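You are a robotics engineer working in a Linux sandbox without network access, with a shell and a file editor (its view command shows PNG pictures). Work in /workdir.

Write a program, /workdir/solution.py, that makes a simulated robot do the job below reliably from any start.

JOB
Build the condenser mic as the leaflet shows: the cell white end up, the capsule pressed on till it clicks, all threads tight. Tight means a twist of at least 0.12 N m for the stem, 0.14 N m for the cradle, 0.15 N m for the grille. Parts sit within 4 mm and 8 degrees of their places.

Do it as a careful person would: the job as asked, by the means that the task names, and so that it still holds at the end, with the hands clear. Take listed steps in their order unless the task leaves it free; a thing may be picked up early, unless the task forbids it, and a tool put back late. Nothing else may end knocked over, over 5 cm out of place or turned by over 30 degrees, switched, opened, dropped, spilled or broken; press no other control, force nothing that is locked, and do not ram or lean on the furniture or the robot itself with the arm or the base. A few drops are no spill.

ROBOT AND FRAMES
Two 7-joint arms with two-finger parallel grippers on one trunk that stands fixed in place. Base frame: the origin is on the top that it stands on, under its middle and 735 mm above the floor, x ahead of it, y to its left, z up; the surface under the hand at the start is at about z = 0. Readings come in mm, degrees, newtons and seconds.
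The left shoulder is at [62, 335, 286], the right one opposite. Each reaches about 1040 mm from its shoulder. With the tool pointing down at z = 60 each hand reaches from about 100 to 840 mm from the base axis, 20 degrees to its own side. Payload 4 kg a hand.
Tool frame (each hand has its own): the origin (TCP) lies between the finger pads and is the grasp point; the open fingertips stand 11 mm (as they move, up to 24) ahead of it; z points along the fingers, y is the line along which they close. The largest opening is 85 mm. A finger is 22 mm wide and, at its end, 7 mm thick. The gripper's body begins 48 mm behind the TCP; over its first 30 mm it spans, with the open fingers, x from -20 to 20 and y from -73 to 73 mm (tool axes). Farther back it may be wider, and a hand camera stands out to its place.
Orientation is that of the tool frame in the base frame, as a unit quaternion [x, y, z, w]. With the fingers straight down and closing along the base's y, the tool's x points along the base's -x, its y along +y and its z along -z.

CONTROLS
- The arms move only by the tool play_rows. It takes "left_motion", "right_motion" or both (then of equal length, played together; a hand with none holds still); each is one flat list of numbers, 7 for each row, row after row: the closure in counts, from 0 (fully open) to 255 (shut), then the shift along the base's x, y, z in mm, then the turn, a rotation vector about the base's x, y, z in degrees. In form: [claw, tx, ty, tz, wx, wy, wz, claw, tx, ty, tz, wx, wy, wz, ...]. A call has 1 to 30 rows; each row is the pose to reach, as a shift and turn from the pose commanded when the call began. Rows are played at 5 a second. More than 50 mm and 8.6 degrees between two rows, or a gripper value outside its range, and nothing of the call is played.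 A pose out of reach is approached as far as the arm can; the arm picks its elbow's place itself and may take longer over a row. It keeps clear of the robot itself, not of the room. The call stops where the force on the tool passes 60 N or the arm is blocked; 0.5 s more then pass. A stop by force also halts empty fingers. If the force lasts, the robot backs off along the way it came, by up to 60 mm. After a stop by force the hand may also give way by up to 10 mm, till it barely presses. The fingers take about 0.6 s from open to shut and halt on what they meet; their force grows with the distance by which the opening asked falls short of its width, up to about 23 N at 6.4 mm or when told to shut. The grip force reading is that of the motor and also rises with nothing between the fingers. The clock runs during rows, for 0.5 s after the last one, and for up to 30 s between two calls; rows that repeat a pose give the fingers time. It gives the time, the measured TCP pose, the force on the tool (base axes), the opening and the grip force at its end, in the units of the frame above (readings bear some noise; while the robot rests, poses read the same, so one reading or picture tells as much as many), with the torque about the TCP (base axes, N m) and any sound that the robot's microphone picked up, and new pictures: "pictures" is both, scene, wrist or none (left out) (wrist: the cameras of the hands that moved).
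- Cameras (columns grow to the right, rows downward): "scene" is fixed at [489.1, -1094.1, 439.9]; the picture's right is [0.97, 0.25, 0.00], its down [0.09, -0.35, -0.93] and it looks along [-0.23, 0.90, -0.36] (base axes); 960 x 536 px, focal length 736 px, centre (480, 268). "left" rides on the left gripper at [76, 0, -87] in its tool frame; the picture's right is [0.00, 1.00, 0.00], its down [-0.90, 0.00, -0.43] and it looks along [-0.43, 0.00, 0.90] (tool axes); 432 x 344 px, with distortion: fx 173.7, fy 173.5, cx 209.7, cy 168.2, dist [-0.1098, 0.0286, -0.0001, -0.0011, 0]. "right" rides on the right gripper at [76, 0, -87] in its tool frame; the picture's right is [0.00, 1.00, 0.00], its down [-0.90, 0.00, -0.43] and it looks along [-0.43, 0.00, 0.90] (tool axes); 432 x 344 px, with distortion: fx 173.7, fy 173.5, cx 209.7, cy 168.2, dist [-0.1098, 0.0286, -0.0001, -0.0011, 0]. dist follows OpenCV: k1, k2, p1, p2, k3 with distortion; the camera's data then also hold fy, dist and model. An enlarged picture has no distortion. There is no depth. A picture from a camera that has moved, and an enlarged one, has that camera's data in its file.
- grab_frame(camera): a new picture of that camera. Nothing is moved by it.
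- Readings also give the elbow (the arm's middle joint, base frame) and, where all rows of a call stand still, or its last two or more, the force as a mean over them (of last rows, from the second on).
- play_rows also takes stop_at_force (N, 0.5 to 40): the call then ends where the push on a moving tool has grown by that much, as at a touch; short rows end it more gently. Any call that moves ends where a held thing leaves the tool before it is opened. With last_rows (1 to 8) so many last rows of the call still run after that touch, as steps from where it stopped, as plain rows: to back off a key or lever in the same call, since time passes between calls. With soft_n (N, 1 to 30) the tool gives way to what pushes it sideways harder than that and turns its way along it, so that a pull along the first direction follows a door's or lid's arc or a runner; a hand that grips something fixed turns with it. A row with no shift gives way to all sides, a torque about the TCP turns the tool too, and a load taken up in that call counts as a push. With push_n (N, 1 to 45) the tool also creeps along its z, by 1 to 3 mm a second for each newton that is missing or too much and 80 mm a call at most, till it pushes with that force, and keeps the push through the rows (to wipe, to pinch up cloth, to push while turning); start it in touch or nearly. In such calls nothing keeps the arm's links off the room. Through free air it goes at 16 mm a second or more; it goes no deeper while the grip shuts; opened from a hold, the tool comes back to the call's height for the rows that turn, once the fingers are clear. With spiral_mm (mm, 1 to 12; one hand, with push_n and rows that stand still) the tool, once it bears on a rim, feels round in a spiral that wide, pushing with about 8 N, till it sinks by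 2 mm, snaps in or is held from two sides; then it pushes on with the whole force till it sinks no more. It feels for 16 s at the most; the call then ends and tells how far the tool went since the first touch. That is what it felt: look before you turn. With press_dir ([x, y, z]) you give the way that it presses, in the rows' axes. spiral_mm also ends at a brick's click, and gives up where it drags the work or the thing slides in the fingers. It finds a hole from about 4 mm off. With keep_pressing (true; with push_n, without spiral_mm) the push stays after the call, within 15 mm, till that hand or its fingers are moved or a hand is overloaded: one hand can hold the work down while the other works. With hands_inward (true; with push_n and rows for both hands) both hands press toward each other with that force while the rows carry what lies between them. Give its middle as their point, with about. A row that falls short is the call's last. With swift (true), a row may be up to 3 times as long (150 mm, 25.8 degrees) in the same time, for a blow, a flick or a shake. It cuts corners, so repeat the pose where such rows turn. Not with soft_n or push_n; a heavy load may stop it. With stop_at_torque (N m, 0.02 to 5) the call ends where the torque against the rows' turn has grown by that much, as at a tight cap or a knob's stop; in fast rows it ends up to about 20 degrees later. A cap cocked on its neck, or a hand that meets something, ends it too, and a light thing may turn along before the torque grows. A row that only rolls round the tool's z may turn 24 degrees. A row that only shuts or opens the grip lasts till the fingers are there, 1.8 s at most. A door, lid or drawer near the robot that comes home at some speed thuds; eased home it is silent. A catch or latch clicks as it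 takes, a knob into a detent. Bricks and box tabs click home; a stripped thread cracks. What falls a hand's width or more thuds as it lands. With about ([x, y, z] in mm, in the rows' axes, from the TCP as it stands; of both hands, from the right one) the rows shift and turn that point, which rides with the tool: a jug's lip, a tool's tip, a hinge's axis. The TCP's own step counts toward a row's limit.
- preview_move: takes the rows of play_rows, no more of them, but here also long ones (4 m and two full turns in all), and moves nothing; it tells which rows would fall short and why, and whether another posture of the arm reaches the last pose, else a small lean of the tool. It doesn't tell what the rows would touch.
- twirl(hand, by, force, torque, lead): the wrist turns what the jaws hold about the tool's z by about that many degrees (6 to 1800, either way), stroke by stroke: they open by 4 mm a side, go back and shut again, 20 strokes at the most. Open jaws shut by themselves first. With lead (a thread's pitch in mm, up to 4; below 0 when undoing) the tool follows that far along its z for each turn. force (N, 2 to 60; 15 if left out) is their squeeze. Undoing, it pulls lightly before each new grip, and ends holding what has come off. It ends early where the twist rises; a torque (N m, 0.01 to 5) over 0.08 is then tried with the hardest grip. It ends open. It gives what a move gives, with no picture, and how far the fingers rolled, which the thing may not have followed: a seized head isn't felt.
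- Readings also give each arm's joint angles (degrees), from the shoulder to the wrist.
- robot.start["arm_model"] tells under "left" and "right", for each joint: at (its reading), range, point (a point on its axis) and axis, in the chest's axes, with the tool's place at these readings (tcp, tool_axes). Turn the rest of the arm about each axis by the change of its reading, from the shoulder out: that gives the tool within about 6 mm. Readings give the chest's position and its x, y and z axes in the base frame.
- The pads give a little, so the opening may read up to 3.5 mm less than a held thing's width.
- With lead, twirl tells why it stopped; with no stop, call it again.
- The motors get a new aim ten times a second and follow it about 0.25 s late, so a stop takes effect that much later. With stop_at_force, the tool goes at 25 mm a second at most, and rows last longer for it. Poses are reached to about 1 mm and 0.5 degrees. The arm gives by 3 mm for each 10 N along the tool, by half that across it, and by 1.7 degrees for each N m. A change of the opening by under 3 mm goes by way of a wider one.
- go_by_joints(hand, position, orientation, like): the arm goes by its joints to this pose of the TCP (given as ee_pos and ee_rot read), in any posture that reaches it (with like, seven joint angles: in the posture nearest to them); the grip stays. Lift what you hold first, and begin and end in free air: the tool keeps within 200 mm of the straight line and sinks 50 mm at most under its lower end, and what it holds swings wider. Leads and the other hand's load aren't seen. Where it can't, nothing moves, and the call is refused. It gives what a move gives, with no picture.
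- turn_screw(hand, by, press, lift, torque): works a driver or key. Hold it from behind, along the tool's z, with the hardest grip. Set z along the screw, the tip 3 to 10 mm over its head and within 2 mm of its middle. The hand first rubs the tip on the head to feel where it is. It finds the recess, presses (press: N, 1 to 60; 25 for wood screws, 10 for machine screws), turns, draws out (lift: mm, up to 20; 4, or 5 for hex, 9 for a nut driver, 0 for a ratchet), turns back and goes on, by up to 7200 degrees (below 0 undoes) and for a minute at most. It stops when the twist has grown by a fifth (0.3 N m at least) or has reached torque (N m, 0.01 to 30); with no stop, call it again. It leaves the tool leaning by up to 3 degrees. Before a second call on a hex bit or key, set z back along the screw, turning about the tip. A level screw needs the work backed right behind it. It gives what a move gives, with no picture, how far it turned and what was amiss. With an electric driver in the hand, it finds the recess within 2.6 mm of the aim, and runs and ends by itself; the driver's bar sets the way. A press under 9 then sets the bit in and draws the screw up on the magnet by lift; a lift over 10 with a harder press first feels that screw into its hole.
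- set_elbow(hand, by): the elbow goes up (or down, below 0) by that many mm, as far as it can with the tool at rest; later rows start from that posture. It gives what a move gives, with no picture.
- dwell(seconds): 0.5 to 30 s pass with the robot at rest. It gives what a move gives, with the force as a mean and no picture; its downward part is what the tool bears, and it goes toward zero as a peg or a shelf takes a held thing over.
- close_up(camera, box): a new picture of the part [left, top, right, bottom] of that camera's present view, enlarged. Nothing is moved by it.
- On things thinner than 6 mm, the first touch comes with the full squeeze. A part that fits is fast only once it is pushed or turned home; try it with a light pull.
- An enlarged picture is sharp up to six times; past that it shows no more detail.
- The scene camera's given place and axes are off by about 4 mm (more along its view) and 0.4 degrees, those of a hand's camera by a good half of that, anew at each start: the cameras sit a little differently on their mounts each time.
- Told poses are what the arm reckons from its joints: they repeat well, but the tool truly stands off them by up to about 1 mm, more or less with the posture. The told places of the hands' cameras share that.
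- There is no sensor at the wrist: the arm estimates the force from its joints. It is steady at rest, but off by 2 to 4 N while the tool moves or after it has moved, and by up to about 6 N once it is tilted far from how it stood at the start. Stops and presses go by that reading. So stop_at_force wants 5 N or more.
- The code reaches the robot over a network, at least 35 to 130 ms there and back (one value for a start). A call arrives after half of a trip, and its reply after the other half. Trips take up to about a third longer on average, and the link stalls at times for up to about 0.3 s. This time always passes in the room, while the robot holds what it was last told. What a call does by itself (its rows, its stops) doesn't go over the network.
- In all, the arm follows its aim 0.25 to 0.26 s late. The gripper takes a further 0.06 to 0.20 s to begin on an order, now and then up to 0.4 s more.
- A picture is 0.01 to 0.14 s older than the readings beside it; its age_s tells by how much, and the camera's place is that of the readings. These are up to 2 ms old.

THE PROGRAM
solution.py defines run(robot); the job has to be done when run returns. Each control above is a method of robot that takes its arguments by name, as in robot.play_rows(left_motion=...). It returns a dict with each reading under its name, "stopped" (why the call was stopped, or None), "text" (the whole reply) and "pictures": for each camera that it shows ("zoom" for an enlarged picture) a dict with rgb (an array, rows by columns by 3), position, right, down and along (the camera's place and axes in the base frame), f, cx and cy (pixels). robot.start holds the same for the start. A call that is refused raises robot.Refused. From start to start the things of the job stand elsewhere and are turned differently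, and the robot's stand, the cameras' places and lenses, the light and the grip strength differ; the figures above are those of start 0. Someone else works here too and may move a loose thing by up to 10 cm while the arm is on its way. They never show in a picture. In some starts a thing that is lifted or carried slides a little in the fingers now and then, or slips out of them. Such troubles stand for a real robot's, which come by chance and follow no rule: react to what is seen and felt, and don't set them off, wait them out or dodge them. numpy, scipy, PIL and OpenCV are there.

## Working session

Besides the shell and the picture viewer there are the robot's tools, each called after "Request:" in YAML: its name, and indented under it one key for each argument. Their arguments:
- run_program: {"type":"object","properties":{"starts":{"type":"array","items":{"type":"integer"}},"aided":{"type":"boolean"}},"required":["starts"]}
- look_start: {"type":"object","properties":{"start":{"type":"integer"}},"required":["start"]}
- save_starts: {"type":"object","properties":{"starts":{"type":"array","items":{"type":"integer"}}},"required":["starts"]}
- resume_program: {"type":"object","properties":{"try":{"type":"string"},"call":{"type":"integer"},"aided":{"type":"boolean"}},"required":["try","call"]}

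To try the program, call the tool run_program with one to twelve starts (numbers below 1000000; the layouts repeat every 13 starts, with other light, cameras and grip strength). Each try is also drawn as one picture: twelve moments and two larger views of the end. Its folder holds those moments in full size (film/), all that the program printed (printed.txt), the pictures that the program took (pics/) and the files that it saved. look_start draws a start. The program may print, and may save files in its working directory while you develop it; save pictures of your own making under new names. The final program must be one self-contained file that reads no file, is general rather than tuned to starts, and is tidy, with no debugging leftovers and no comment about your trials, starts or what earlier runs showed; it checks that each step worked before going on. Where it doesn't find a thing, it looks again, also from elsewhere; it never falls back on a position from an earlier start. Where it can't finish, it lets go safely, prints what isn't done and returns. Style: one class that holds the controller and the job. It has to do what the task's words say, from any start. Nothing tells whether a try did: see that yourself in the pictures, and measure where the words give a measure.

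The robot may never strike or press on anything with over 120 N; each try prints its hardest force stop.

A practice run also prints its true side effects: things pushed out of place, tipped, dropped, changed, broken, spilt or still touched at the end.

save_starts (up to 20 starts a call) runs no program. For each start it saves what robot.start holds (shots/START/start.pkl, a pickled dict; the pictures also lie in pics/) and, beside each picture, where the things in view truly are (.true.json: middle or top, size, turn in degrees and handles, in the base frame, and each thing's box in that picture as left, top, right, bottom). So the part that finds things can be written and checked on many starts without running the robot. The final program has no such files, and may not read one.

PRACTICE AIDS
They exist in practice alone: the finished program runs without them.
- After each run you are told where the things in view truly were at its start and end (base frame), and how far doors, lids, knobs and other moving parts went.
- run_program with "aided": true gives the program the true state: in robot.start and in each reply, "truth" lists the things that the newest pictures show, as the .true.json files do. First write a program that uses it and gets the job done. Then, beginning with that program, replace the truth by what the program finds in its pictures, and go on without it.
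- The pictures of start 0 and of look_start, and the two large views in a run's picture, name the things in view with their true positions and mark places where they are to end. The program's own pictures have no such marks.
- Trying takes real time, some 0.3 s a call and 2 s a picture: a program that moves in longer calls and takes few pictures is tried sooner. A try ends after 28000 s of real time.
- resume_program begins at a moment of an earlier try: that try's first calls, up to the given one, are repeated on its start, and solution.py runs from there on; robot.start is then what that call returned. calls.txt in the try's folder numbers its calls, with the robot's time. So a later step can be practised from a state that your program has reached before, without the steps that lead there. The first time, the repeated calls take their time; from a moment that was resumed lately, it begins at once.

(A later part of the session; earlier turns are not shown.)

View /workdir/pics/a.png

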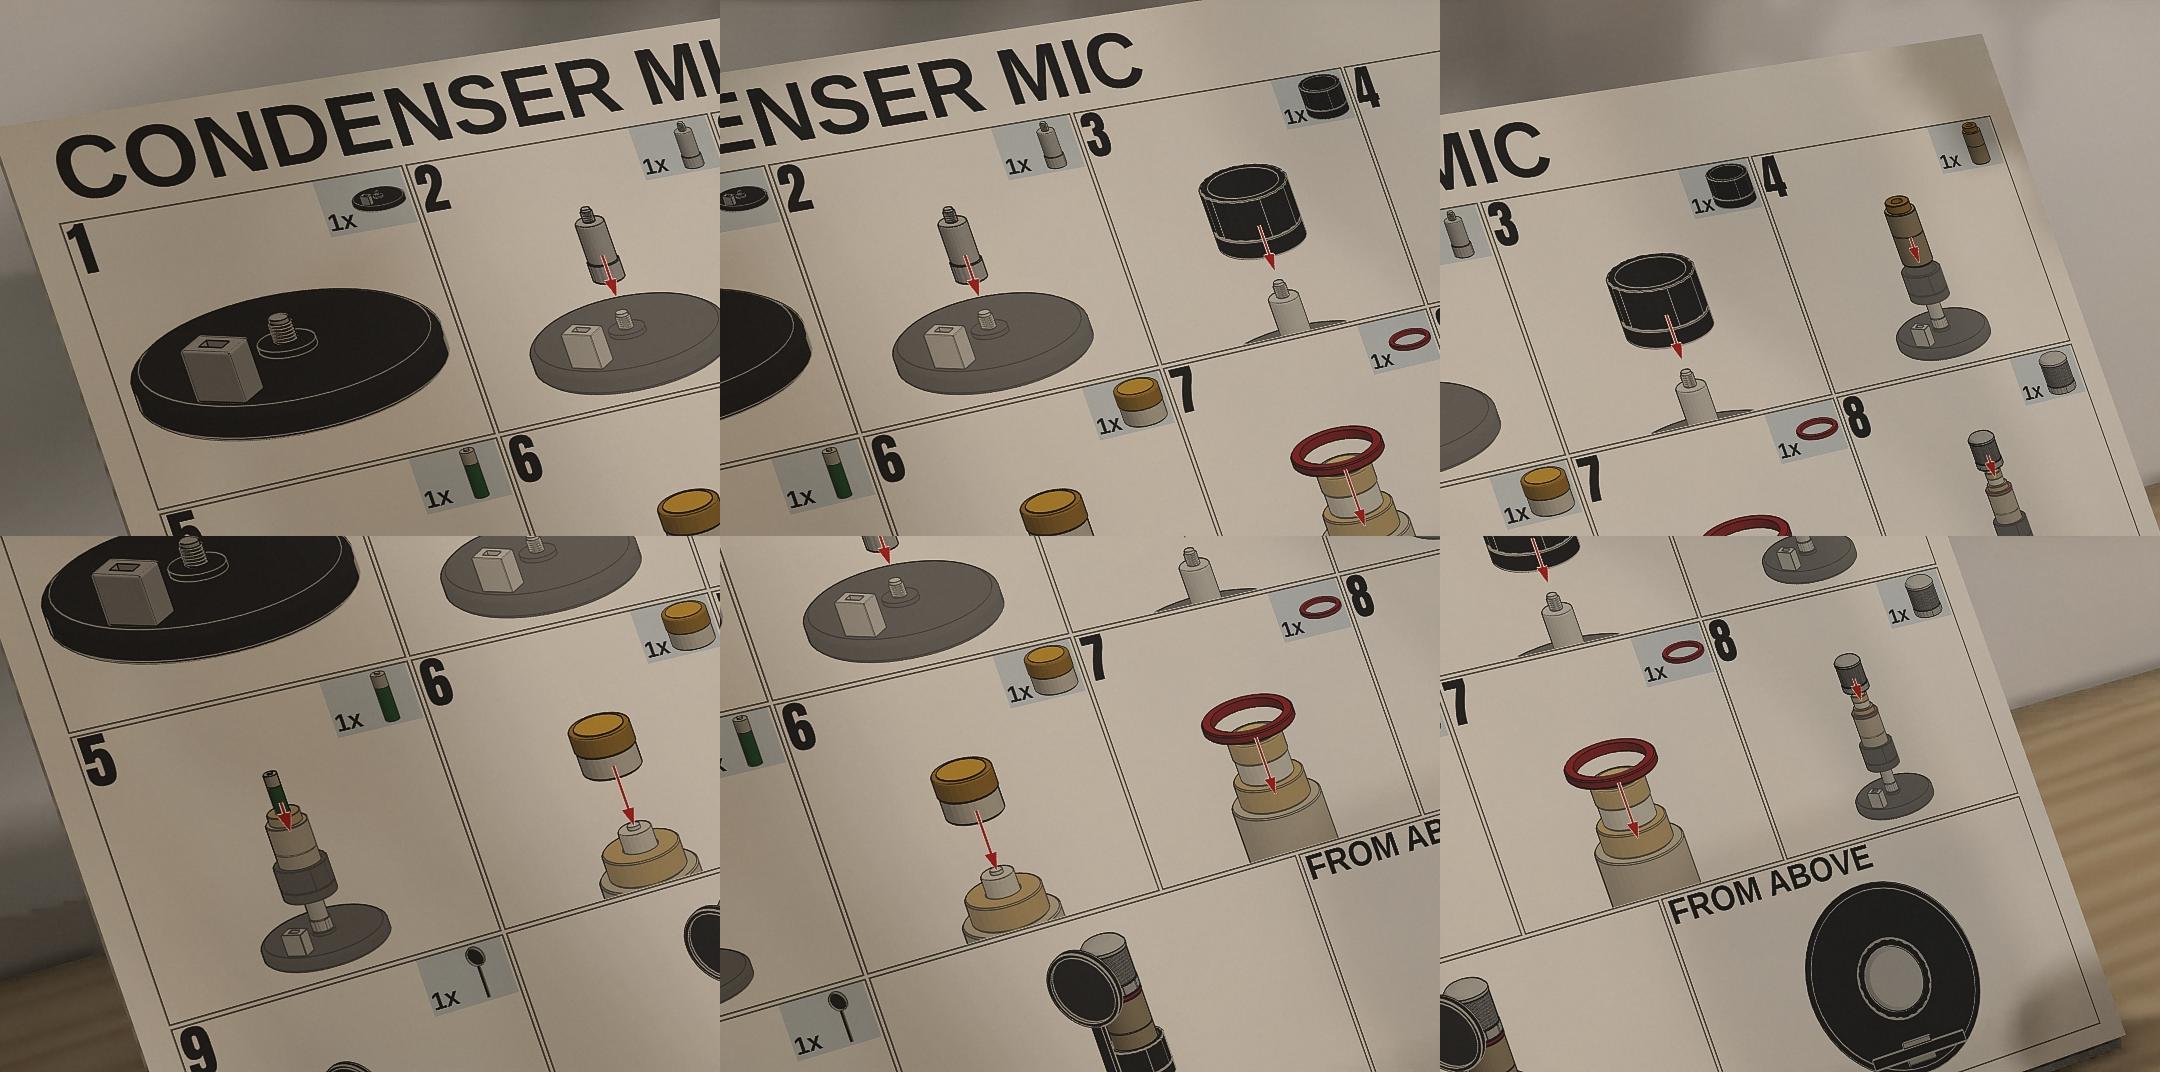

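View /workdir/pics/b.png

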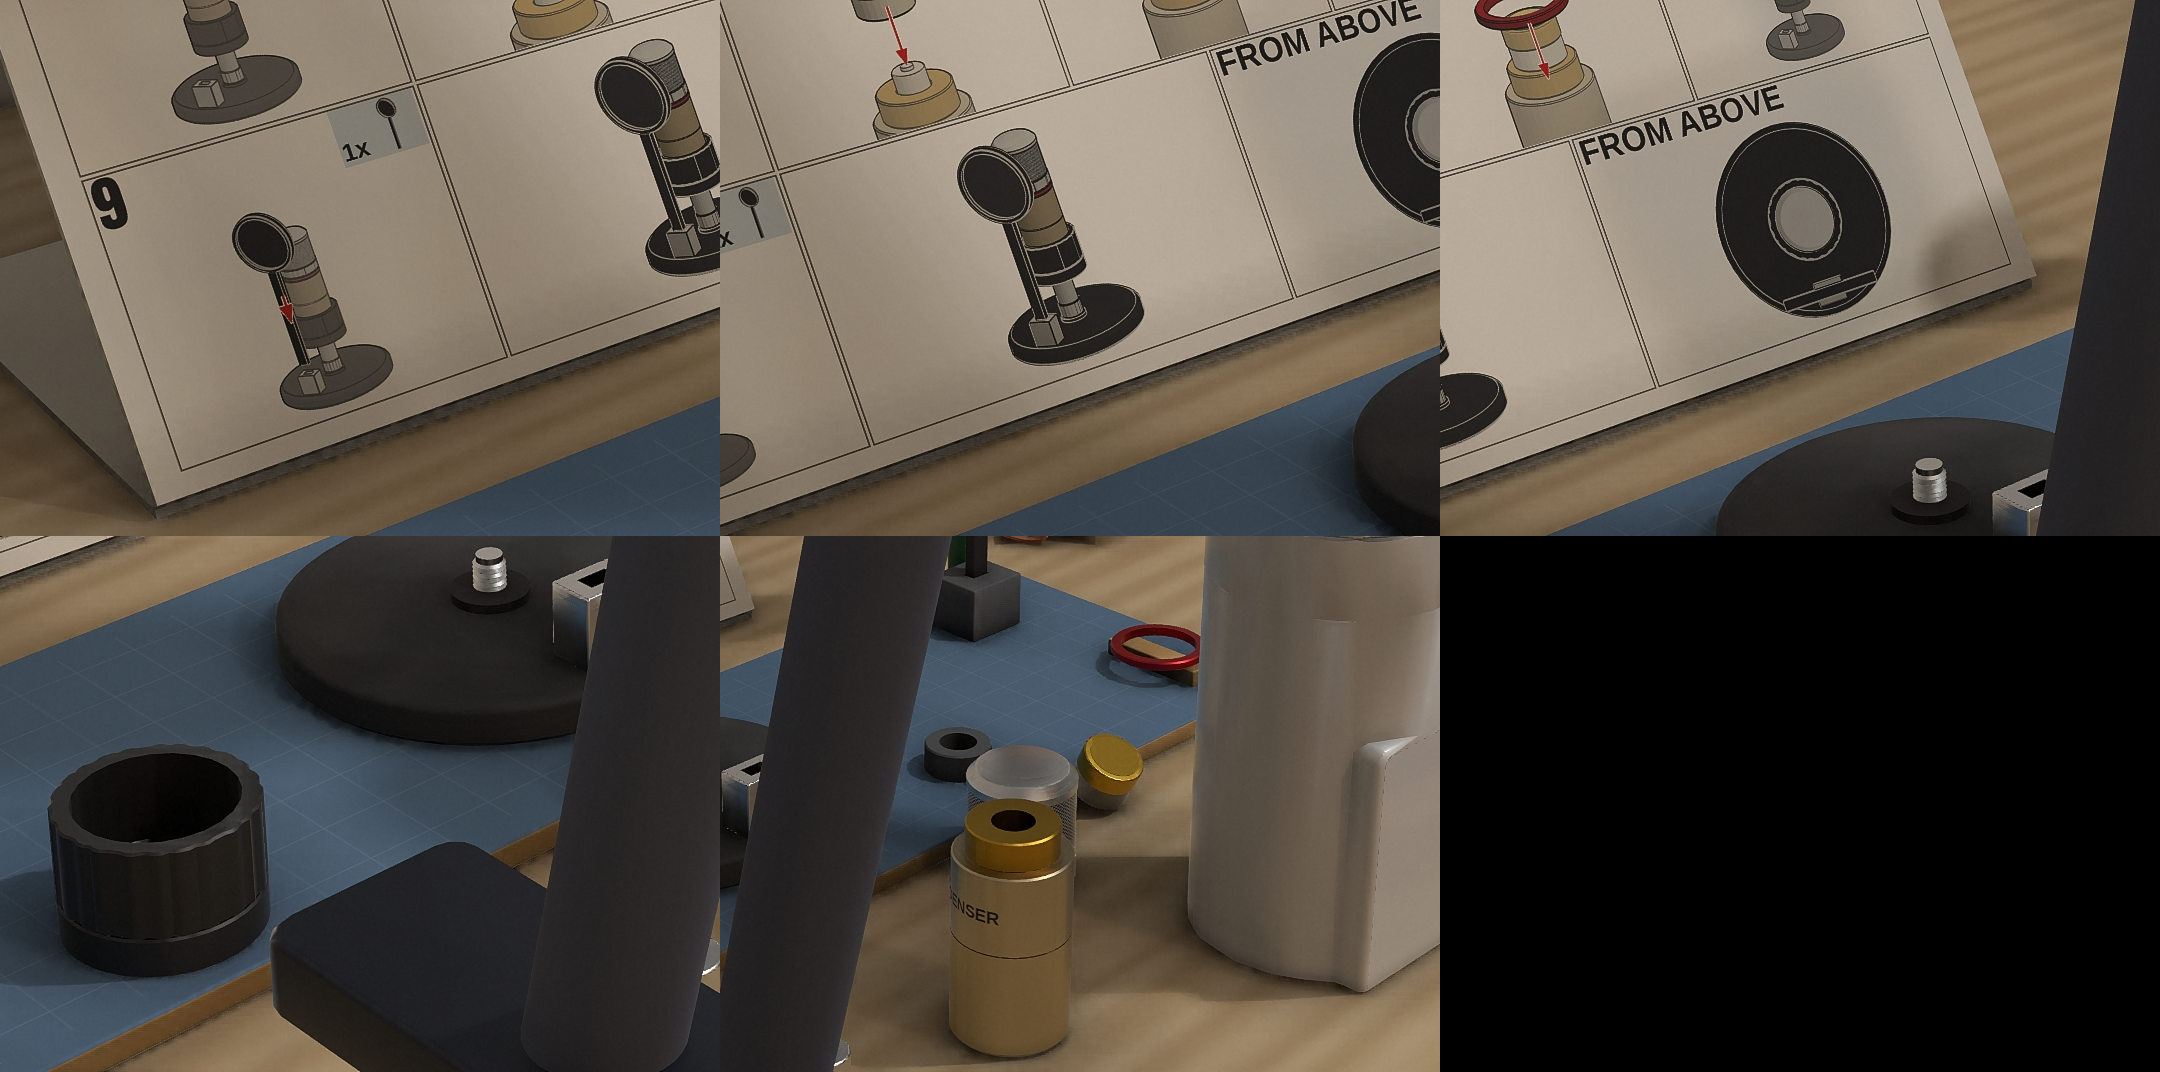

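```bash
cd /workdir; mkdir -p dev
cat > solution.py <<'E'
import numpy as np, os, sys, time
from PIL import Image
def run(robot):
    print(os.getcwd(), os.path.exists('/workdir/dev'), [a for a in dir(robot) if not a.startswith('_')])
    print(robot.start['truth'][:3] if isinstance(robot.start['truth'],list) else robot.start['truth'])
    print(robot.start['right_ee_pos'])
    t=time.time()
    r=robot.preview_move(right_motion=[0,-230,140,-250,0,0,0])
    print(r, time.time()-t)
    r=robot.preview_move(right_motion=[0,-230,140,-50,0,0,0, 0,-230,140,-250,0,0,0])
    print(r, time.time()-t)
    r=robot.preview_move(right_motion=[0,0,0,0,0,0,170])
    print(r, time.time()-t)
    r=robot.preview_move(right_motion=[0,0,0,0,0,0,-170])
    print(r, time.time()-t)
    rows=[]
    for i in range(1,5): rows+=[0,30*i,-10*i,-40*i,0,0,0]
    r=robot.play_rows(right_motion=rows,pictures='scene'); print(r['text'], time.time()-t)
    Image.fromarray(r['pictures']['scene']['rgb']).save('g0.png')
    rows=[]
    for i in range(1,12): rows+=[0,0,0,0,0,0,-90*i/11]
    r=robot.play_rows(right_motion=rows,pictures='scene'); print(r['text'], time.time()-t)
    Image.fromarray(r['pictures']['scene']['rgb']).save('g1.png')
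    r=robot.grab_frame(camera='right'); print(r.keys(), time.time()-t)
    r=robot.close_up(camera='right',box=[100,100,172,157]); print(time.time()-t)
    r=robot.dwell(seconds=0.5); print(r['text'],time.time()-t)
E
```

```text
(no output)
```

Request:
run_program:
  starts: [9]
  aided: true

```text
start 9: the program crashed; ended at 0 s after 5 calls; force stops 0; side effects: none; picture: runs/003_start9/film.png
truly, at the start (base frame, mm): microphone body middle [315.0, -105.0, 50.0], turned 55.0 degrees; microphone cell middle [465.0, -572.0, 25.0], turned 124.0 degrees; trim ring middle [477.0, -435.0, 19.0], turned -135.0 degrees; pop filter middle [523.0, -353.0, 104.0], turned -45.0 degrees; stem middle [441.0, -314.0, 34.0], turned 24.0 degrees; cradle middle [143.0, -61.0, 27.0], turned 29.0 degrees; capsule middle [240.0, -128.0, 19.0], turned 162.0 degrees; grille middle [236.0, -317.0, 25.0], turned -139.0 degrees; microphone leaflet middle [520.0, -97.0, 133.0], turned -46.0 degrees; microphone foot middle [336.0, -230.0, 29.0], turned -45.0 degrees; microphone board middle [336.0, -230.0, 18.0], turned -45.0 degrees
truly, at the end (base frame, mm): microphone body middle [315.0, -105.0, 50.0], turned 55.0 degrees; microphone cell middle [465.0, -572.0, 25.0], turned 124.0 degrees; trim ring middle [477.0, -435.0, 19.0], turned -135.0 degrees; pop filter middle [523.0, -353.0, 104.0], turned -45.0 degrees; stem middle [441.0, -314.0, 34.0], turned 24.0 degrees; cradle middle [143.0, -61.0, 27.0], turned 29.0 degrees; capsule middle [240.0, -128.0, 19.0], turned 162.0 degrees; grille middle [236.0, -317.0, 25.0], turned -139.0 degrees; microphone leaflet middle [520.0, -97.0, 133.0], turned -46.0 degrees; microphone foot middle [336.0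, -230.0, 29.0], turned -45.0 degrees; microphone board middle [336.0, -230.0, 18.0], turned -45.0 degrees
its end (1 is at the shoulder); short by 1.0 mm and 81.0 degrees; another posture of the arm reaches the last pose)', 'right hand would fall short': 'row 1 (row 1: joint 6, 7 at its end (1 is at the shoulder); short by 1.0 mm and 81.0 degrees; another posture of the arm reaches the last pose)', 'truth': [{'name': 'microphone body', 'centre': [315.0, -105.0, 50.0], 'size': [42.0, 42.0, 81.0], 'yaw': 55.0, 'tilt': 0, 'foot_top_z': [9.0, 90.0]}, {'name': 'microphone cell', 'centre': [465.0, -572.0, 25.0], 'size': [14.0, 14.0, 50.0], 'yaw': 124.0, 'tilt': 0, 'foot_top_z': [0.0, 51.0]}, {'name': 'trim ring', 'centre': [477.0, -435.0, 19.0], 'size': [43.0, 43.0, 4.0], 'yaw': -135.0, 'tilt': 0, 'foot_top_z': [17.0, 21.0]}, {'name': 'pop filter', 'centre': [523.0, -353.0, 104.0], 'size': [72.0, 8.0, 190.0], 'yaw': -45.0, 'tilt': 0, 'foot_top_z': [9.0, 199.0]}, {'name': 'stem', 'centre': [441.0, -314.0, 34.0], 'size': [21.0, 21.0, 49.0], 'yaw': 24.0, 'tilt': 0, 'foot_top_z': [9.0, 58.0]}, {'name': 'cradle', 'centre': [143.0, -61.0, 27.0], 'size': [54.0, 54.0, 36.0], 'yaw': 29.0, 'tilt': 0, 'foot_top_z': [9.0, 45.0]}, {'name': 'capsule', 'centre': [240.0, -128.0, 19.0], 'size': [26.0, 26.0, 19.0], 'yaw': 162.0, 'tilt': 0, 'foot_top_z': [9.0, 28.0]}, {'name': 'grille', 'centre': [236.0, -317.0, 25.0], 'size': [43.0, 43.0, 49.0], 'yaw': -139.0, 'tilt': 0, 'foot_top_z': [0.0, 49.0]}, {'name': 'microphone leaflet', 'centre': [520.0, -97.0, 133.0], 'size': [420.0, 193.0, 265.0], 'yaw': -46.0, 'tilt': 0, 'foot_top_z': [0.0, 265.0]}, {'name': 'microphone foot', 'centre': [336.0, -230.0, 29.0], 'size': [128.0, 128.0, 39.0], 'yaw': -45.0, 'tilt': 0, 'foot_top_z': [9.0, 48.0]}, {'name':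 'microphone board', 'centre': [336.0, -230.0, 18.0], 'size': [560.0, 180.0, 35.0], 'yaw': -45.0, 'tilt': 0, 'foot_top_z': [0.0, 35.0]}], 'pictures': {}} 1.724022626876831
Traceback (most recent call last):
  File "solution.py", line 18, in run
    r=robot.play_rows(right_motion=rows,pictures='scene'); print(r['text'], time.time()-t)
Refused: row 1 steps farther than a row can; nothing moved
```

```bash
cd /workdir; sed "s/'truth': \[.*\], 'pictures'//" runs/003_start9/printed.txt | cut -c1-700 | head -12; sed -i 's/for i in range(1,5): rows+=\[0,30\*i,-10\*i,-40\*i,0,0,0\]/for i in range(1,6): rows+=[0,24*i,-8*i,-32*i,0,0,0]/; s/print(r, time/print(r["text"], time/' solution.py
```

```text
/workdir/runs/003_start9 True ['Refused', 'start']
[{'name': 'microphone body', 'centre': [315.0, -105.0, 50.0], 'size': [42.0, 42.0, 81.0], 'yaw': 55.0, 'tilt': 0, 'foot_top_z': [9.0, 90.0]}, {'name': 'microphone cell', 'centre': [465.0, -572.0, 25.0], 'size': [14.0, 14.0, 50.0], 'yaw': 124.0, 'tilt': 0, 'foot_top_z': [0.0, 51.0]}, {'name': 'trim ring', 'centre': [477.0, -435.0, 19.0], 'size': [43.0, 43.0, 4.0], 'yaw': -135.0, 'tilt': 0, 'foot_top_z': [17.0, 21.0]}]
[392.1, -481.3, 327.1]
{'stopped': None, 'text': 'right hand would fall short: row 1 (row 1: joint 4 at its end (1 is at the shoulder); short by 102.0 mm and 0.0 degrees; no clear posture reaches the last pose from here; it does with the tool turned by [0.0, 30.0, 0.0] degrees about the base axes)', 'right hand would fall short': 'row 1 (row 1: joint 4 at its end (1 is at the shoulder); short by 102.0 mm and 0.0 degrees; no clear posture reaches the last pose from here; it does with the tool turned by [0.0, 30.0, 0.0] degrees about the base axes)', : {}} 0.4985017776489258
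{'stopped': None, 'text': "right hand would fall short: row 2 (row 2: the arm would meet the robot's body; short by 186.0 mm and 0.0 degrees; no clear posture reaches the last pose from here; it does with the tool turned by [0.0, 30.0, 0.0] degrees about the base axes)", 'right hand would fall short': "row 2 (row 2: the arm would meet the robot's body; short by 186.0 mm and 0.0 degrees; no clear posture reaches the last pose from here; it does with the tool turned by [0.0, 30.0, 0.0] degrees about the base axes)", : {}} 0.9481215476989746
{'stopped': None, 'text': 'every row is in reach', 'every row is in reach': '', : {}} 1.144679307937622
{'stopped': None, 'text': 'right hand would fall short: row 1 (row 1: joint 6, 7 at its end (1 is at the shoulder); short by 1.0 mm and 81.0 degrees; another posture of the arm reaches the last pose)', 'right hand would fall short': 'row 1 (row 1: joint 6, 7 at its end (1 is at the shoulder); short by 1.0 mm and 81.0 degrees; another posture of the arm reaches the last pose)', : {}} 1.724022626876831
Traceback (most recent call last):
```

Request:
run_program:
  starts: [9]
  aided: true

```text
start 9: the program ran to its end; ended at 7 s after 9 calls; force stops 0; side effects: none; picture: runs/004_start9/film.png
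truly, at the start (base frame, mm): microphone body middle [315.0, -105.0, 50.0], turned 55.0 degrees; microphone cell middle [465.0, -572.0, 25.0], turned 124.0 degrees; trim ring middle [477.0, -435.0, 19.0], turned -135.0 degrees; pop filter middle [523.0, -353.0, 104.0], turned -45.0 degrees; stem middle [441.0, -314.0, 34.0], turned 24.0 degrees; cradle middle [143.0, -61.0, 27.0], turned 29.0 degrees; capsule middle [240.0, -128.0, 19.0], turned 162.0 degrees; grille middle [236.0, -317.0, 25.0], turned -139.0 degrees; microphone leaflet middle [520.0, -97.0, 133.0], turned -46.0 degrees; microphone foot middle [336.0, -230.0, 29.0], turned -45.0 degrees; microphone board middle [336.0, -230.0, 18.0], turned -45.0 degrees
truly, at the end (base frame, mm): microphone body middle [315.0, -105.0, 50.0], turned 55.0 degrees; microphone cell middle [465.0, -572.0, 25.0], turned 124.0 degrees; trim ring middle [477.0, -435.0, 19.0], turned -135.0 degrees; pop filter middle [523.0, -353.0, 104.0], turned -45.0 degrees; stem middle [441.0, -314.0, 34.0], turned 24.0 degrees; cradle middle [143.0, -61.0, 27.0], turned 29.0 degrees; capsule middle [240.0, -128.0, 19.0], turned 162.0 degrees; grille middle [236.0, -317.0, 25.0], turned -139.0 degrees; microphone leaflet middle [520.0, -97.0, 133.0], turned -46.0 degrees; orange band t-shirt middle [754.0, -407.0, 36.0], its own corners (two of the hem, then the upper outer ends) [[811.0, -352.0, 2.0], [767.0, -410.0, 2.0], [656.0, -376.0, 1.0], [852.0, -428.0, 1.0]], the middle of its top edge [687.0, -457.0, 5.0], 19% lying open; microphone board middle [336.0, -230.0, 18.0], turned -45.0 degrees; microphone foot middle [336.0, -230.0, 29.0], turned -45.0 degrees
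 1.0, -0.001, 0.0]
left_wrist_force: [-0.3, -0.6, -1.4]
left_torque: [0.08, -0.12, -0.03]
left_opening: 85.1
left_grasp_force: 0.0
left_joint angles: [38.7, 45.8, 0.3, 41.4, -0.3, 92.8, 141.5]
left_elbow: [298.9, 145.9, 579.1]
right_ee_pos: [512.0, -521.4, 166.7]
right_ee_rot: [0.0, 1.0, 0.0, -0.002]
right_wrist_force: [-2.2, -0.9, -0.1]
right_torque: [0.02, -0.35, -0.08]
right_opening: 85.1
right_grasp_force: 0.0
right_joint angles: [2.0, 36.3, 40.7, 90.5, -25.6, 63.0, -134.9]
right_elbow: [313.0, -328.0, 621.9]
right joints allow a turn about the tool's z of: [70.0, -360.0]
chest position: [-0.1, -0.0, 285.7]
chest axes: [[1.0, 0.0, 0.0], [0.0, 1.0, 0.0], [0.0, 0.0, 1.0]] 4.966012716293335
time_s: 5.4
left_ee_pos: [540.7, -55.4, 285.2]
left_ee_rot: [0.0, 1.0, -0.001, 0.0]
left_wrist_force: [-0.8, 0.3, -0.3]
left_torque: [0.0, -0.14, 0.09]
left_opening: 85.1
left_grasp_force: 0.1
left_joint angles: [38.7, 45.8, 0.3, 41.3, -0.3, 92.8, 141.5]
left_elbow: [298.9, 145.9, 579.1]
right_ee_pos: [510.7, -521.9, 166.9]
right_ee_rot: [0.623, 0.782, 0.001, 0.001]
right_wrist_force: [-0.8, 1.5, 0.0]
right_torque: [-0.21, -0.23, 0.04]
right_opening: 85.1
right_grasp_force: 0.1
right_joint angles: [14.0, 82.3, 118.1, 91.6, -80.6, 117.5, -175.3]
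right_elbow: [469.1, -243.0, 337.1]
right hand out of reach, approached as far as the arm can: row 10 (row 10: joint 6, 7 at its end (1 is at the shoulder); short by 1.0 mm and 5.0 degrees)
right joints allow a turn about the tool's z of: [0.0, -360.0]
chest position: [-0.1, -0.0, 285.7]
chest axes: [[1.0, 0.0, 0.0], [0.0, 1.0, 0.0], [0.0, 0.0, 1.0]] 9.9935462474823
dict_keys(['stopped', 'text', 'taken', 'truth', 'pictures']) 11.427384376525879
12.27275013923645
time_s: 7.0
left_ee_pos: [540.7, -55.5, 285.1]
left_ee_rot: [0.0, 1.0, -0.001, 0.0]
left_wrist_force: [-1.3, 0.3, 0.1]
left_mean force: [-1.18, 0.24, 0.01]
left_torque: [-0.04, -0.15, 0.07]
left_opening: 85.1
left_grasp_force: 0.1
left_joint angles: [38.7, 45.8, 0.3, 41.3, -0.3, 92.8, 141.5]
left_elbow: [298.9, 144.9, 578.9]
right_ee_pos: [510.6, -522.0, 167.0]
right_ee_rot: [0.623, 0.782, 0.001, 0.001]
right_wrist_force: [-0.6, 1.7, 0.2]
right_mean force: [-0.5, 1.48, 0.04]
right_torque: [-0.28, -0.27, 0.06]
right_opening: 85.1
right_grasp_force: 0.0
right_joint angles: [14.0, 82.2, 118.0, 91.6, -80.6, 117.5, -175.3]
right_elbow: [469.1, -243.0, 337.1]
chest position: [-0.1, -0.0, 285.7]
chest axes: [[1.0, 0.0, 0.0], [0.0, 1.0, 0.0], [0.0, 0.0, 1.0]] 13.478338241577148
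```

```bash
cd /workdir; python3 -c "
from PIL import Image
import numpy as np
d='runs/004_start9/'
a=Image.open(d+'g0.png').crop((400,0,880,536)).resize((960,1072),Image.LANCZOS); b=Image.open(d+'g1.png').crop((400,0,880,536)).resize((960,1072),Image.LANCZOS)
Image.fromarray(np.hstack([np.array(a),np.array(b)])).save('pics/a.png')"
```

```text
(no output)
```

View /workdir/pics/a.png

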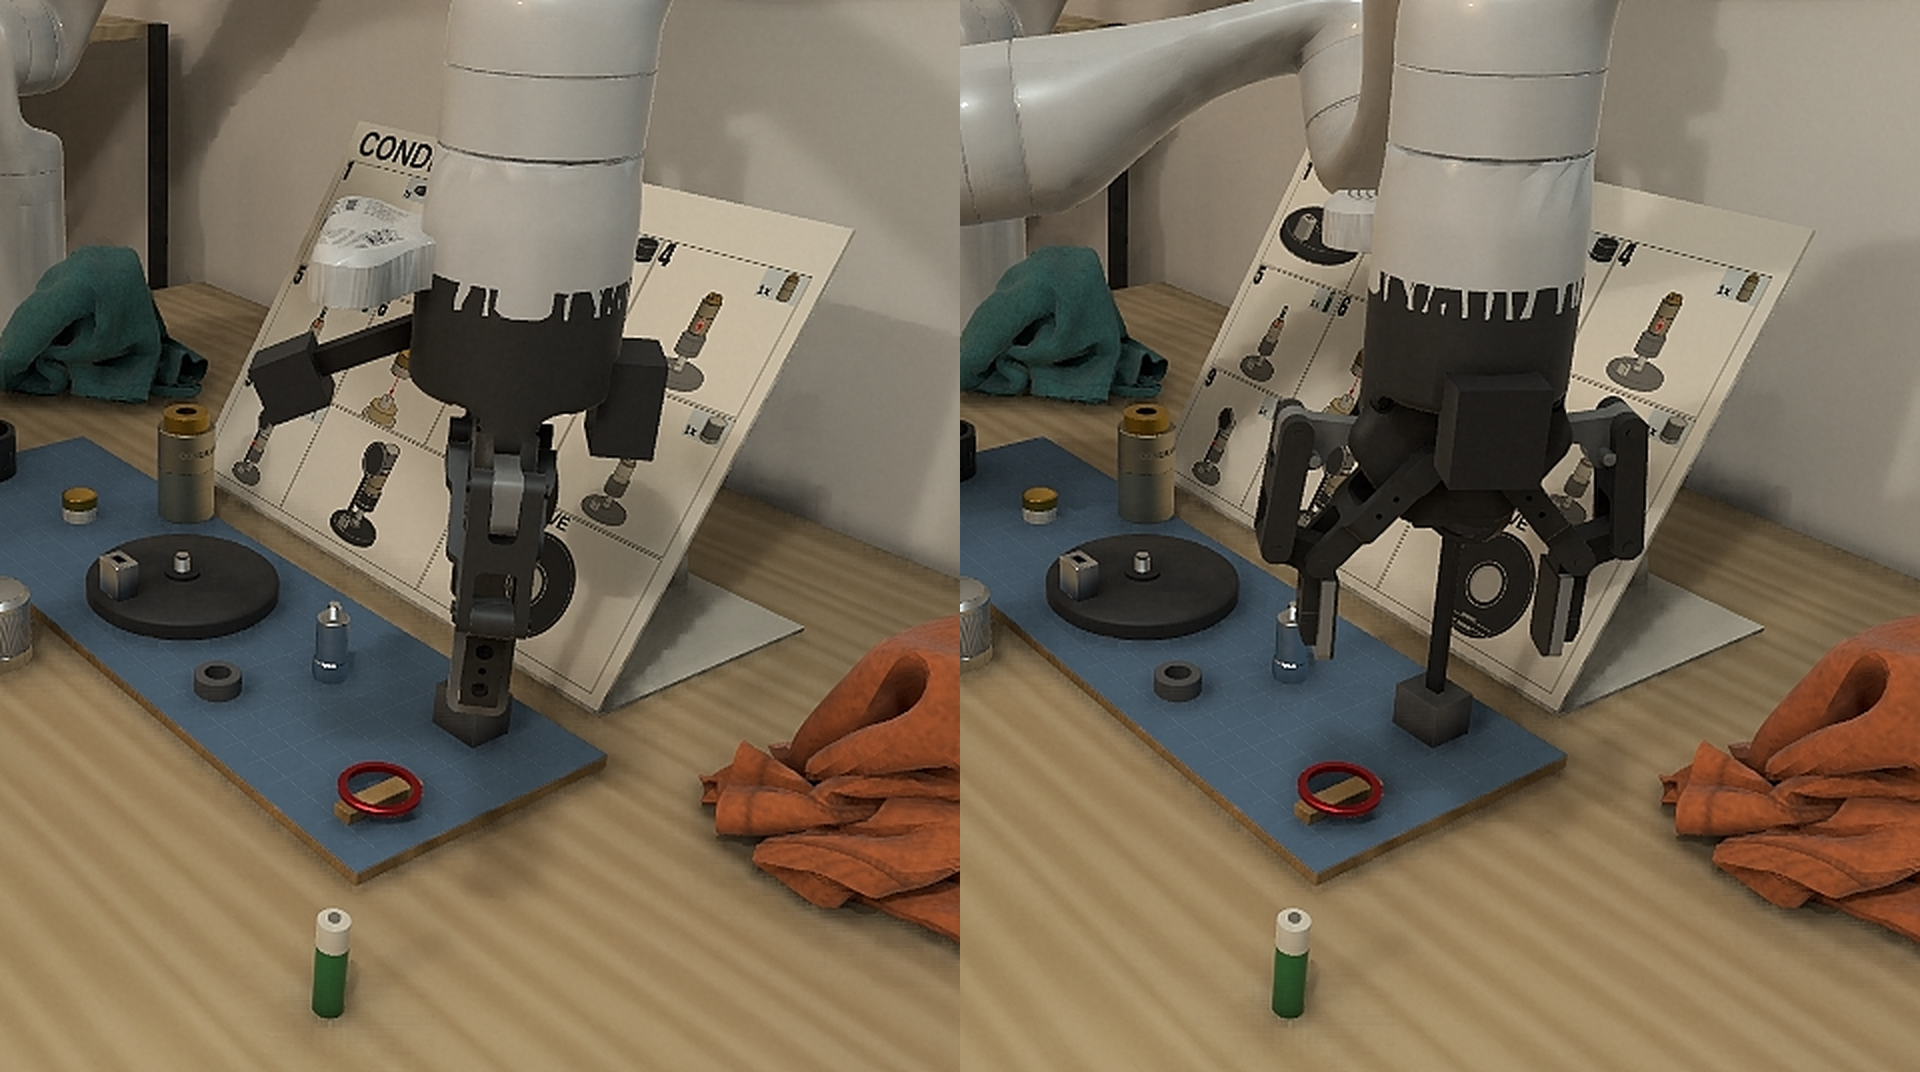

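```bash
cd /workdir
cat > dev/x.py <<'E'
"""scratch library for experiments"""
import numpy as np, time, pickle, cv2
from scipy.spatial.transform import Rotation as Rot
from PIL import Image
np.set_printoptions(precision=2,suppress=True,linewidth=160)
def rv(v): return Rot.from_rotvec(np.radians(v)).as_matrix()
def down(yaw,tilt=0):
    """tool down; tool x (camera side) points to heading yaw; tilt>0 leans the tool's back away from the camera side (camera goes up)"""
    c,s=np.cos(np.radians(yaw)),np.sin(np.radians(yaw))
    R=np.array([[c,s,0],[s,-c,0],[0,0,-1.]]).T
    return R@rv([0,tilt,0])
class Arm:
    def __init__(s,m,chest):
        s.q0=np.array(m['at']); s.lim=np.array(m['range']); s.pt=np.array(m['point'])+chest; s.ax=np.array(m['axis']); s.ax/=np.linalg.norm(s.ax,axis=1)[:,None]
        s.tcp=np.array(m['tcp'])+chest; s.R0=np.array(m['tool_axes']).T
    def fk(s,q):
        R=np.eye(3); t=np.zeros(3); P=[];A=[]
        for i in range(7):
            P.append(R@s.pt[i]+t); A.append(R@s.ax[i])
            Q=rv(s.ax[i]*(q[i]-s.q0[i])); t=R@(s.pt[i]-Q@s.pt[i])+t; R=R@Q
        return R@s.tcp+t,R@s.R0,np.array(P),np.array(A)
    def ik(s,p,R,q):
        q=np.array(q,float); q[2]=0; idx=[0,1,3,4,5,6]
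        for it in range(200):
            pp,RR,P,A=s.fk(q)
            e=np.r_[(p-pp)/300,Rot.from_matrix(R@RR.T).as_rotvec()]
            if np.linalg.norm(e)<1e-4: break
            J=np.vstack([np.cross(A,pp-P).T/300,A.T])[:,idx]
            d=J.T@np.linalg.solve(J@J.T+1e-3*np.eye(6),e); d*=min(1,.3/np.abs(d).max())
            q[idx]+=np.degrees(d)
        q=(q+180)%360-180
        return q,np.linalg.norm(e)
class X:
    def __init__(s,robot):
        s.r=robot; s.s=dict(robot.start); s.claw={'left':0,'right':0}; s.n=0; s.truth={}; s.t0=time.time()
        am=robot.start.get('arm_model') or pickle.load(open('/workdir/shots/0/start.pkl','rb'))['arm_model']
        s.arm={h:Arm(am[h],np.array([0,0,285.7])) for h in ('left','right')}
        for h in s.claw:
            if s.s.get(h+'_grasp_force',0)>5: s.claw[h]=255
            elif h+'_opening' in s.s: s.claw[h]=s.counts(s.s[h+'_opening'])
        s.take(robot.start)
    def counts(s,w): return float(np.clip((85.2-w)/85.2*255*0.9,0,255))
    def take(s,r):
        s.n+=1
        s.s.update({k:v for k,v in r.items() if k not in('pictures',)})
        for t in r.get('truth',[]): s.truth[t['name'].replace('microphone ','')]=t
        return r
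    def pose(s,h): return np.array(s.s[h+'_ee_pos']),Rot.from_quat(s.s[h+'_ee_rot']).as_matrix()
    def q(s,h): return np.array(s.s[h+'_joint angles'])
    def show(s,h,tag,r=None):
        r=r or s.s
        extra=[l for l in r['text'].split('\n') if not l.startswith(('left_','right_','time_s','chest','left joints','right joints'))]
        print(f"#{s.n-1} {tag}: t={s.s['time_s']} rt={time.time()-s.t0:.0f} p={s.s[h+'_ee_pos']} F={s.s[h+'_wrist_force']} T={s.s[h+'_torque']} w={s.s[h+'_opening']} g={s.s[h+'_grasp_force']} q={np.round(s.q(h)).astype(int).tolist()} {extra}")
    def rel(s,h,d=(0,0,0),w=(0,0,0),claw=None,step=40,n=None,hold=0,**kw):
        if claw is not None: s.claw[h]=claw
        d=np.array(d,float); w=np.array(w,float)
        n=n or max(1,int(np.ceil(max(np.linalg.norm(d)/step,np.linalg.norm(w)/8))))
        rows=[]
        for i in list(range(1,n+1))+[n]*hold: rows+=[s.claw[h],*(d*i/n),*(w*i/n)]
        return s.take(s.r.play_rows(**{h+'_motion':[float(v) for v in rows]},pictures='none',**kw))
    def to(s,h,p,R=None,**kw):
        p0,R0=s.pose(h)
        w=np.zeros(3) if R is None else Rot.from_matrix(R@R0.T).as_rotvec(degrees=True)
        return s.rel(h,np.array(p)-p0,w,**kw)
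    def joints(s,h,p,R):
        p=np.array(p,float); a=s.arm[h]
        q=s.q(h).copy(); q[4]=0
        q,e=a.ik(p,R,q)
        r=s.take(s.r.go_by_joints(hand=h,position=p.tolist(),orientation=Rot.from_matrix(R).as_quat().tolist(),like=q.tolist()))
        print('   like',q,round(e,4))
        return r
    def grip(s,h,claw): return s.rel(h,claw=claw,n=1)
    def zoom(s,cam,P,size,name=None):
        """zoom on a point; size = mm across the picture height"""
        c=s.cam(cam); v=np.array(P)-c['position']; z=v@c['along']; x,y=v@c['right']/z,v@c['down']/z
        h=size/2/z*c['f']
        if cam!='scene':
            k=c['dist']; r2=x*x+y*y; g=1+k[0]*r2+k[1]*r2*r2; x*=g;y*=g
        u,v=c['cx']+c['f']*x,c['cy']+c['f']*y
        W,H=(960,536) if cam=='scene' else (432,344)
        b=[max(0,u-h),max(0,v-h),min(W,u+h),min(H,v+h)]
        r=s.take(s.r.close_up(camera=cam,box=[int(round(a)) for a in b]))
        z=r['pictures']['zoom']
        if name:
            z=dict(z); z['state']={k:v for k,v in s.s.items() if k not in('arm_model','text')}; z['cam']=cam
            pickle.dump(z,open(name+'.pkl','wb')); Image.fromarray(z['rgb']).save(name+'.png')
        return z
    def cam(s,cam):
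        if cam=='scene':
            if 'scene' not in s.r.start['pictures']:
                s.r.start['pictures']['scene']=s.take(s.r.grab_frame(camera='scene'))['pictures']['scene']
            return s.r.start['pictures']['scene']
        p,R=s.pose(cam)
        return dict(position=p+R@[76,0,-87],right=R[:,1],down=R@[-.9023,0,-.431],along=R@[-.431,0,.9023],f=173.7,cx=209.7,cy=168.2,dist=[-.1098,.0286])
def sheet(files,out,cols,crop=None,scale=1):
    I=[np.array(Image.open(f).convert('RGB')) if isinstance(f,str) else f for f in files]
    if crop: I=[i[:,max(0,(i.shape[1]-crop)//2):(i.shape[1]+crop)//2] for i in I]
    H=max(i.shape[0] for i in I); W=max(i.shape[1] for i in I)
    rows=-(-len(I)//cols); O=np.zeros((H*rows,W*cols,3),np.uint8)
    for k,i in enumerate(I): O[k//cols*H:k//cols*H+i.shape[0],k%cols*W:k%cols*W+i.shape[1]]=i
    if scale!=1: O=cv2.resize(O,None,fx=scale,fy=scale,interpolation=cv2.INTER_AREA if scale<1 else cv2.INTER_CUBIC)
    Image.fromarray(O).save(out)
E
cat > solution.py <<'E'
import sys; sys.path.insert(0,'/workdir/dev')
from x import *
def run(robot):
    x=X(robot); h='right'
    T={k:np.array(v['centre']) for k,v in x.truth.items()}
    for k in ['stem','cradle','body','cell','capsule','grille','trim ring','foot']:
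        x.zoom('scene',T[k],{'foot':130,'body':100}.get(k,70),'s_'+k[:4])
    x.zoom('scene',T['pop filter'],210,'s_pop')
    R=down(225)
    x.joints(h,[441,-314,300],R); x.show(h,'hover')
    for c in [0,30,60,90,120,150,180,200,220,240,255,0]:
        x.grip(h,c); print(c,x.s['right_opening'],x.s['right_grasp_force'],x.s['time_s'])
    x.grip(h,110)
    x.to(h,[441,-314,90],R); x.show(h,'above')
    x.zoom(h,T['stem'],70,'w_stem')
    x.to(h,[441,-314,50],R,step=15); x.show(h,'at')
    x.grip(h,255); x.show(h,'grip')
    x.zoom('scene',T['stem'],90,'s_grip')
    x.rel(h,[0,0,60],step=20); x.show(h,'lift')
    p,_=x.pose(h)
    x.zoom(h,p-[0,0,15],70,'w_held')
    x.to(h,[336,-230,100],R,step=20); x.to(h,[336,-230,95],R); x.show(h,'over'); print(x.truth['stem'])
    x.zoom(h,[336,-230,60],80,'w_over')
    x.rel(h,[0,0,-30],step=3,stop_at_force=6); x.show(h,'touch')
    x.zoom('scene',[336,-230,60],90,'s_touch'); print(x.truth['stem'])
E
```

```text
(no output)
```

Request:
run_program:
  starts: [9]
  aided: true

```text
start 9: the program ran to its end; ended at 33 s after 35 calls; force stops 0; side effects: mic stem is still touched; picture: runs/005_start9/film.png
truly, at the start (base frame, mm): microphone body middle [315.0, -105.0, 50.0], turned 55.0 degrees; microphone cell middle [465.0, -572.0, 25.0], turned 124.0 degrees; trim ring middle [477.0, -435.0, 19.0], turned -135.0 degrees; pop filter middle [523.0, -353.0, 104.0], turned -45.0 degrees; stem middle [441.0, -314.0, 34.0], turned 24.0 degrees; cradle middle [143.0, -61.0, 27.0], turned 29.0 degrees; capsule middle [240.0, -128.0, 19.0], turned 162.0 degrees; grille middle [236.0, -317.0, 25.0], turned -139.0 degrees; microphone leaflet middle [520.0, -97.0, 133.0], turned -46.0 degrees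; microphone foot middle [336.0, -230.0, 29.0], turned -45.0 degrees; microphone board middle [336.0, -230.0, 18.0], turned -45.0 degrees
truly, at the end (base frame, mm): microphone body middle [315.0, -105.0, 50.0], turned 55.0 degrees; microphone cell middle [465.0, -572.0, 25.0], turned 124.0 degrees; trim ring middle [477.0, -435.0, 19.0], turned -135.0 degrees; pop filter middle [523.0, -353.0, 104.0], turned -45.0 degrees; stem middle [336.0, -230.0, 58.0], turned 23.0 degrees; cradle middle [143.0, -61.0, 27.0], turned 29.0 degrees; capsule middle [240.0, -128.0, 19.0], turned 162.0 degrees; grille middle [236.0, -317.0, 25.0], turned -139.0 degrees; microphone foot middle [336.0, -230.0, 29.0], turned -45.0 degrees; microphone board middle [336.0, -230.0, 18.0], turned -45.0 degrees; microphone leaflet middle [520.0, -97.0, 133.0], turned -46.0 degrees
   like [   2.21   10.95    0.     95.56    0.     73.49 -137.21] 0.0
#10 hover: t=7.1 rt=17 p=[440.9, -313.6, 299.8] F=[-1.4, -0.5, -1.6] T=[0.03, -0.25, -0.05] w=85.1 g=0.0 q=[4, 11, 1, 96, 0, 74, -137] []
0 85.1 0.1 7.8
30 75.2 0.1 8.8
60 65.2 0.1 9.8
90 55.3 0.1 10.8
120 45.2 0.3 11.9
150 35.1 0.0 12.9
180 25.3 0.0 13.9
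200 18.4 0.0 15.4
220 11.6 0.1 16.4
240 5.1 0.1 17.3
255 0.0 31.4 18.5
0 84.7 0.0 19.9
#24 above: t=23.0 rt=31 p=[441.3, -314.7, 90.1] F=[-0.6, 0.6, -0.8] T=[-0.1, -0.15, -0.13] w=48.8 g=0.0 q=[4, 28, 2, 116, -2, 35, -136] []
#26 at: t=24.4 rt=32 p=[440.3, -313.0, 50.3] F=[-0.6, -0.2, 0.3] T=[0.04, -0.18, 0.0] w=48.8 g=0.1 q=[2, 34, 1, 118, -1, 28, -136] []
#27 grip: t=25.6 rt=34 p=[440.6, -313.3, 50.4] F=[-0.2, 0.1, -0.6] T=[-0.07, -0.13, -0.03] w=18.8 g=40.8 q=[2, 34, 1, 118, -1, 28, -136] []
#29 lift: t=27.2 rt=37 p=[440.9, -313.5, 110.4] F=[-1.7, -0.2, -2.2] T=[0.07, -0.31, -0.03] w=18.8 g=40.9 q=[3, 26, 2, 115, -2, 39, -135] []
#32 over: t=30.1 rt=41 p=[335.4, -230.3, 94.4] F=[-1.4, 0.5, -0.1] T=[-0.06, -0.23, 0.0] w=18.8 g=40.6 q=[20, 20, 1, 132, 0, 28, -155] []
{'name': 'stem', 'centre': [335.0, -230.0, 78.0], 'size': [21.0, 21.0, 49.0], 'yaw': 23.0, 'tilt': 1, 'foot_top_z': [53.0, 103.0]}
#34 touch: t=32.7 rt=44 p=[335.8, -230.2, 74.3] F=[-0.6, -0.5, 0.4] T=[0.08, -0.11, 0.01] w=18.8 g=40.7 q=[20, 23, 1, 133, 0, 24, -154] ["stopped in row 9 (right hand): the force on the tool changed by as much as was asked; the commanded pose now lies on the row's line, as far along as the tool got"]
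{'name': 'stem', 'centre': [336.0, -230.0, 58.0], 'size': [21.0, 21.0, 49.0], 'yaw': 23.0, 'tilt': 0, 'foot_top_z': [33.0, 82.0]}
```

```bash
cd /workdir; python3 -c "
import sys; sys.path.insert(0,'dev')
from x import *
d='runs/005_start9/'
sheet([d+n+'.png' for n in 's_stem s_crad s_body s_cell s_caps s_gril s_trim s_foot s_pop s_touch w_stem w_held'.split()],'pics/a.png',4,crop=500,scale=0.9)"
```

```text
(no output)
```

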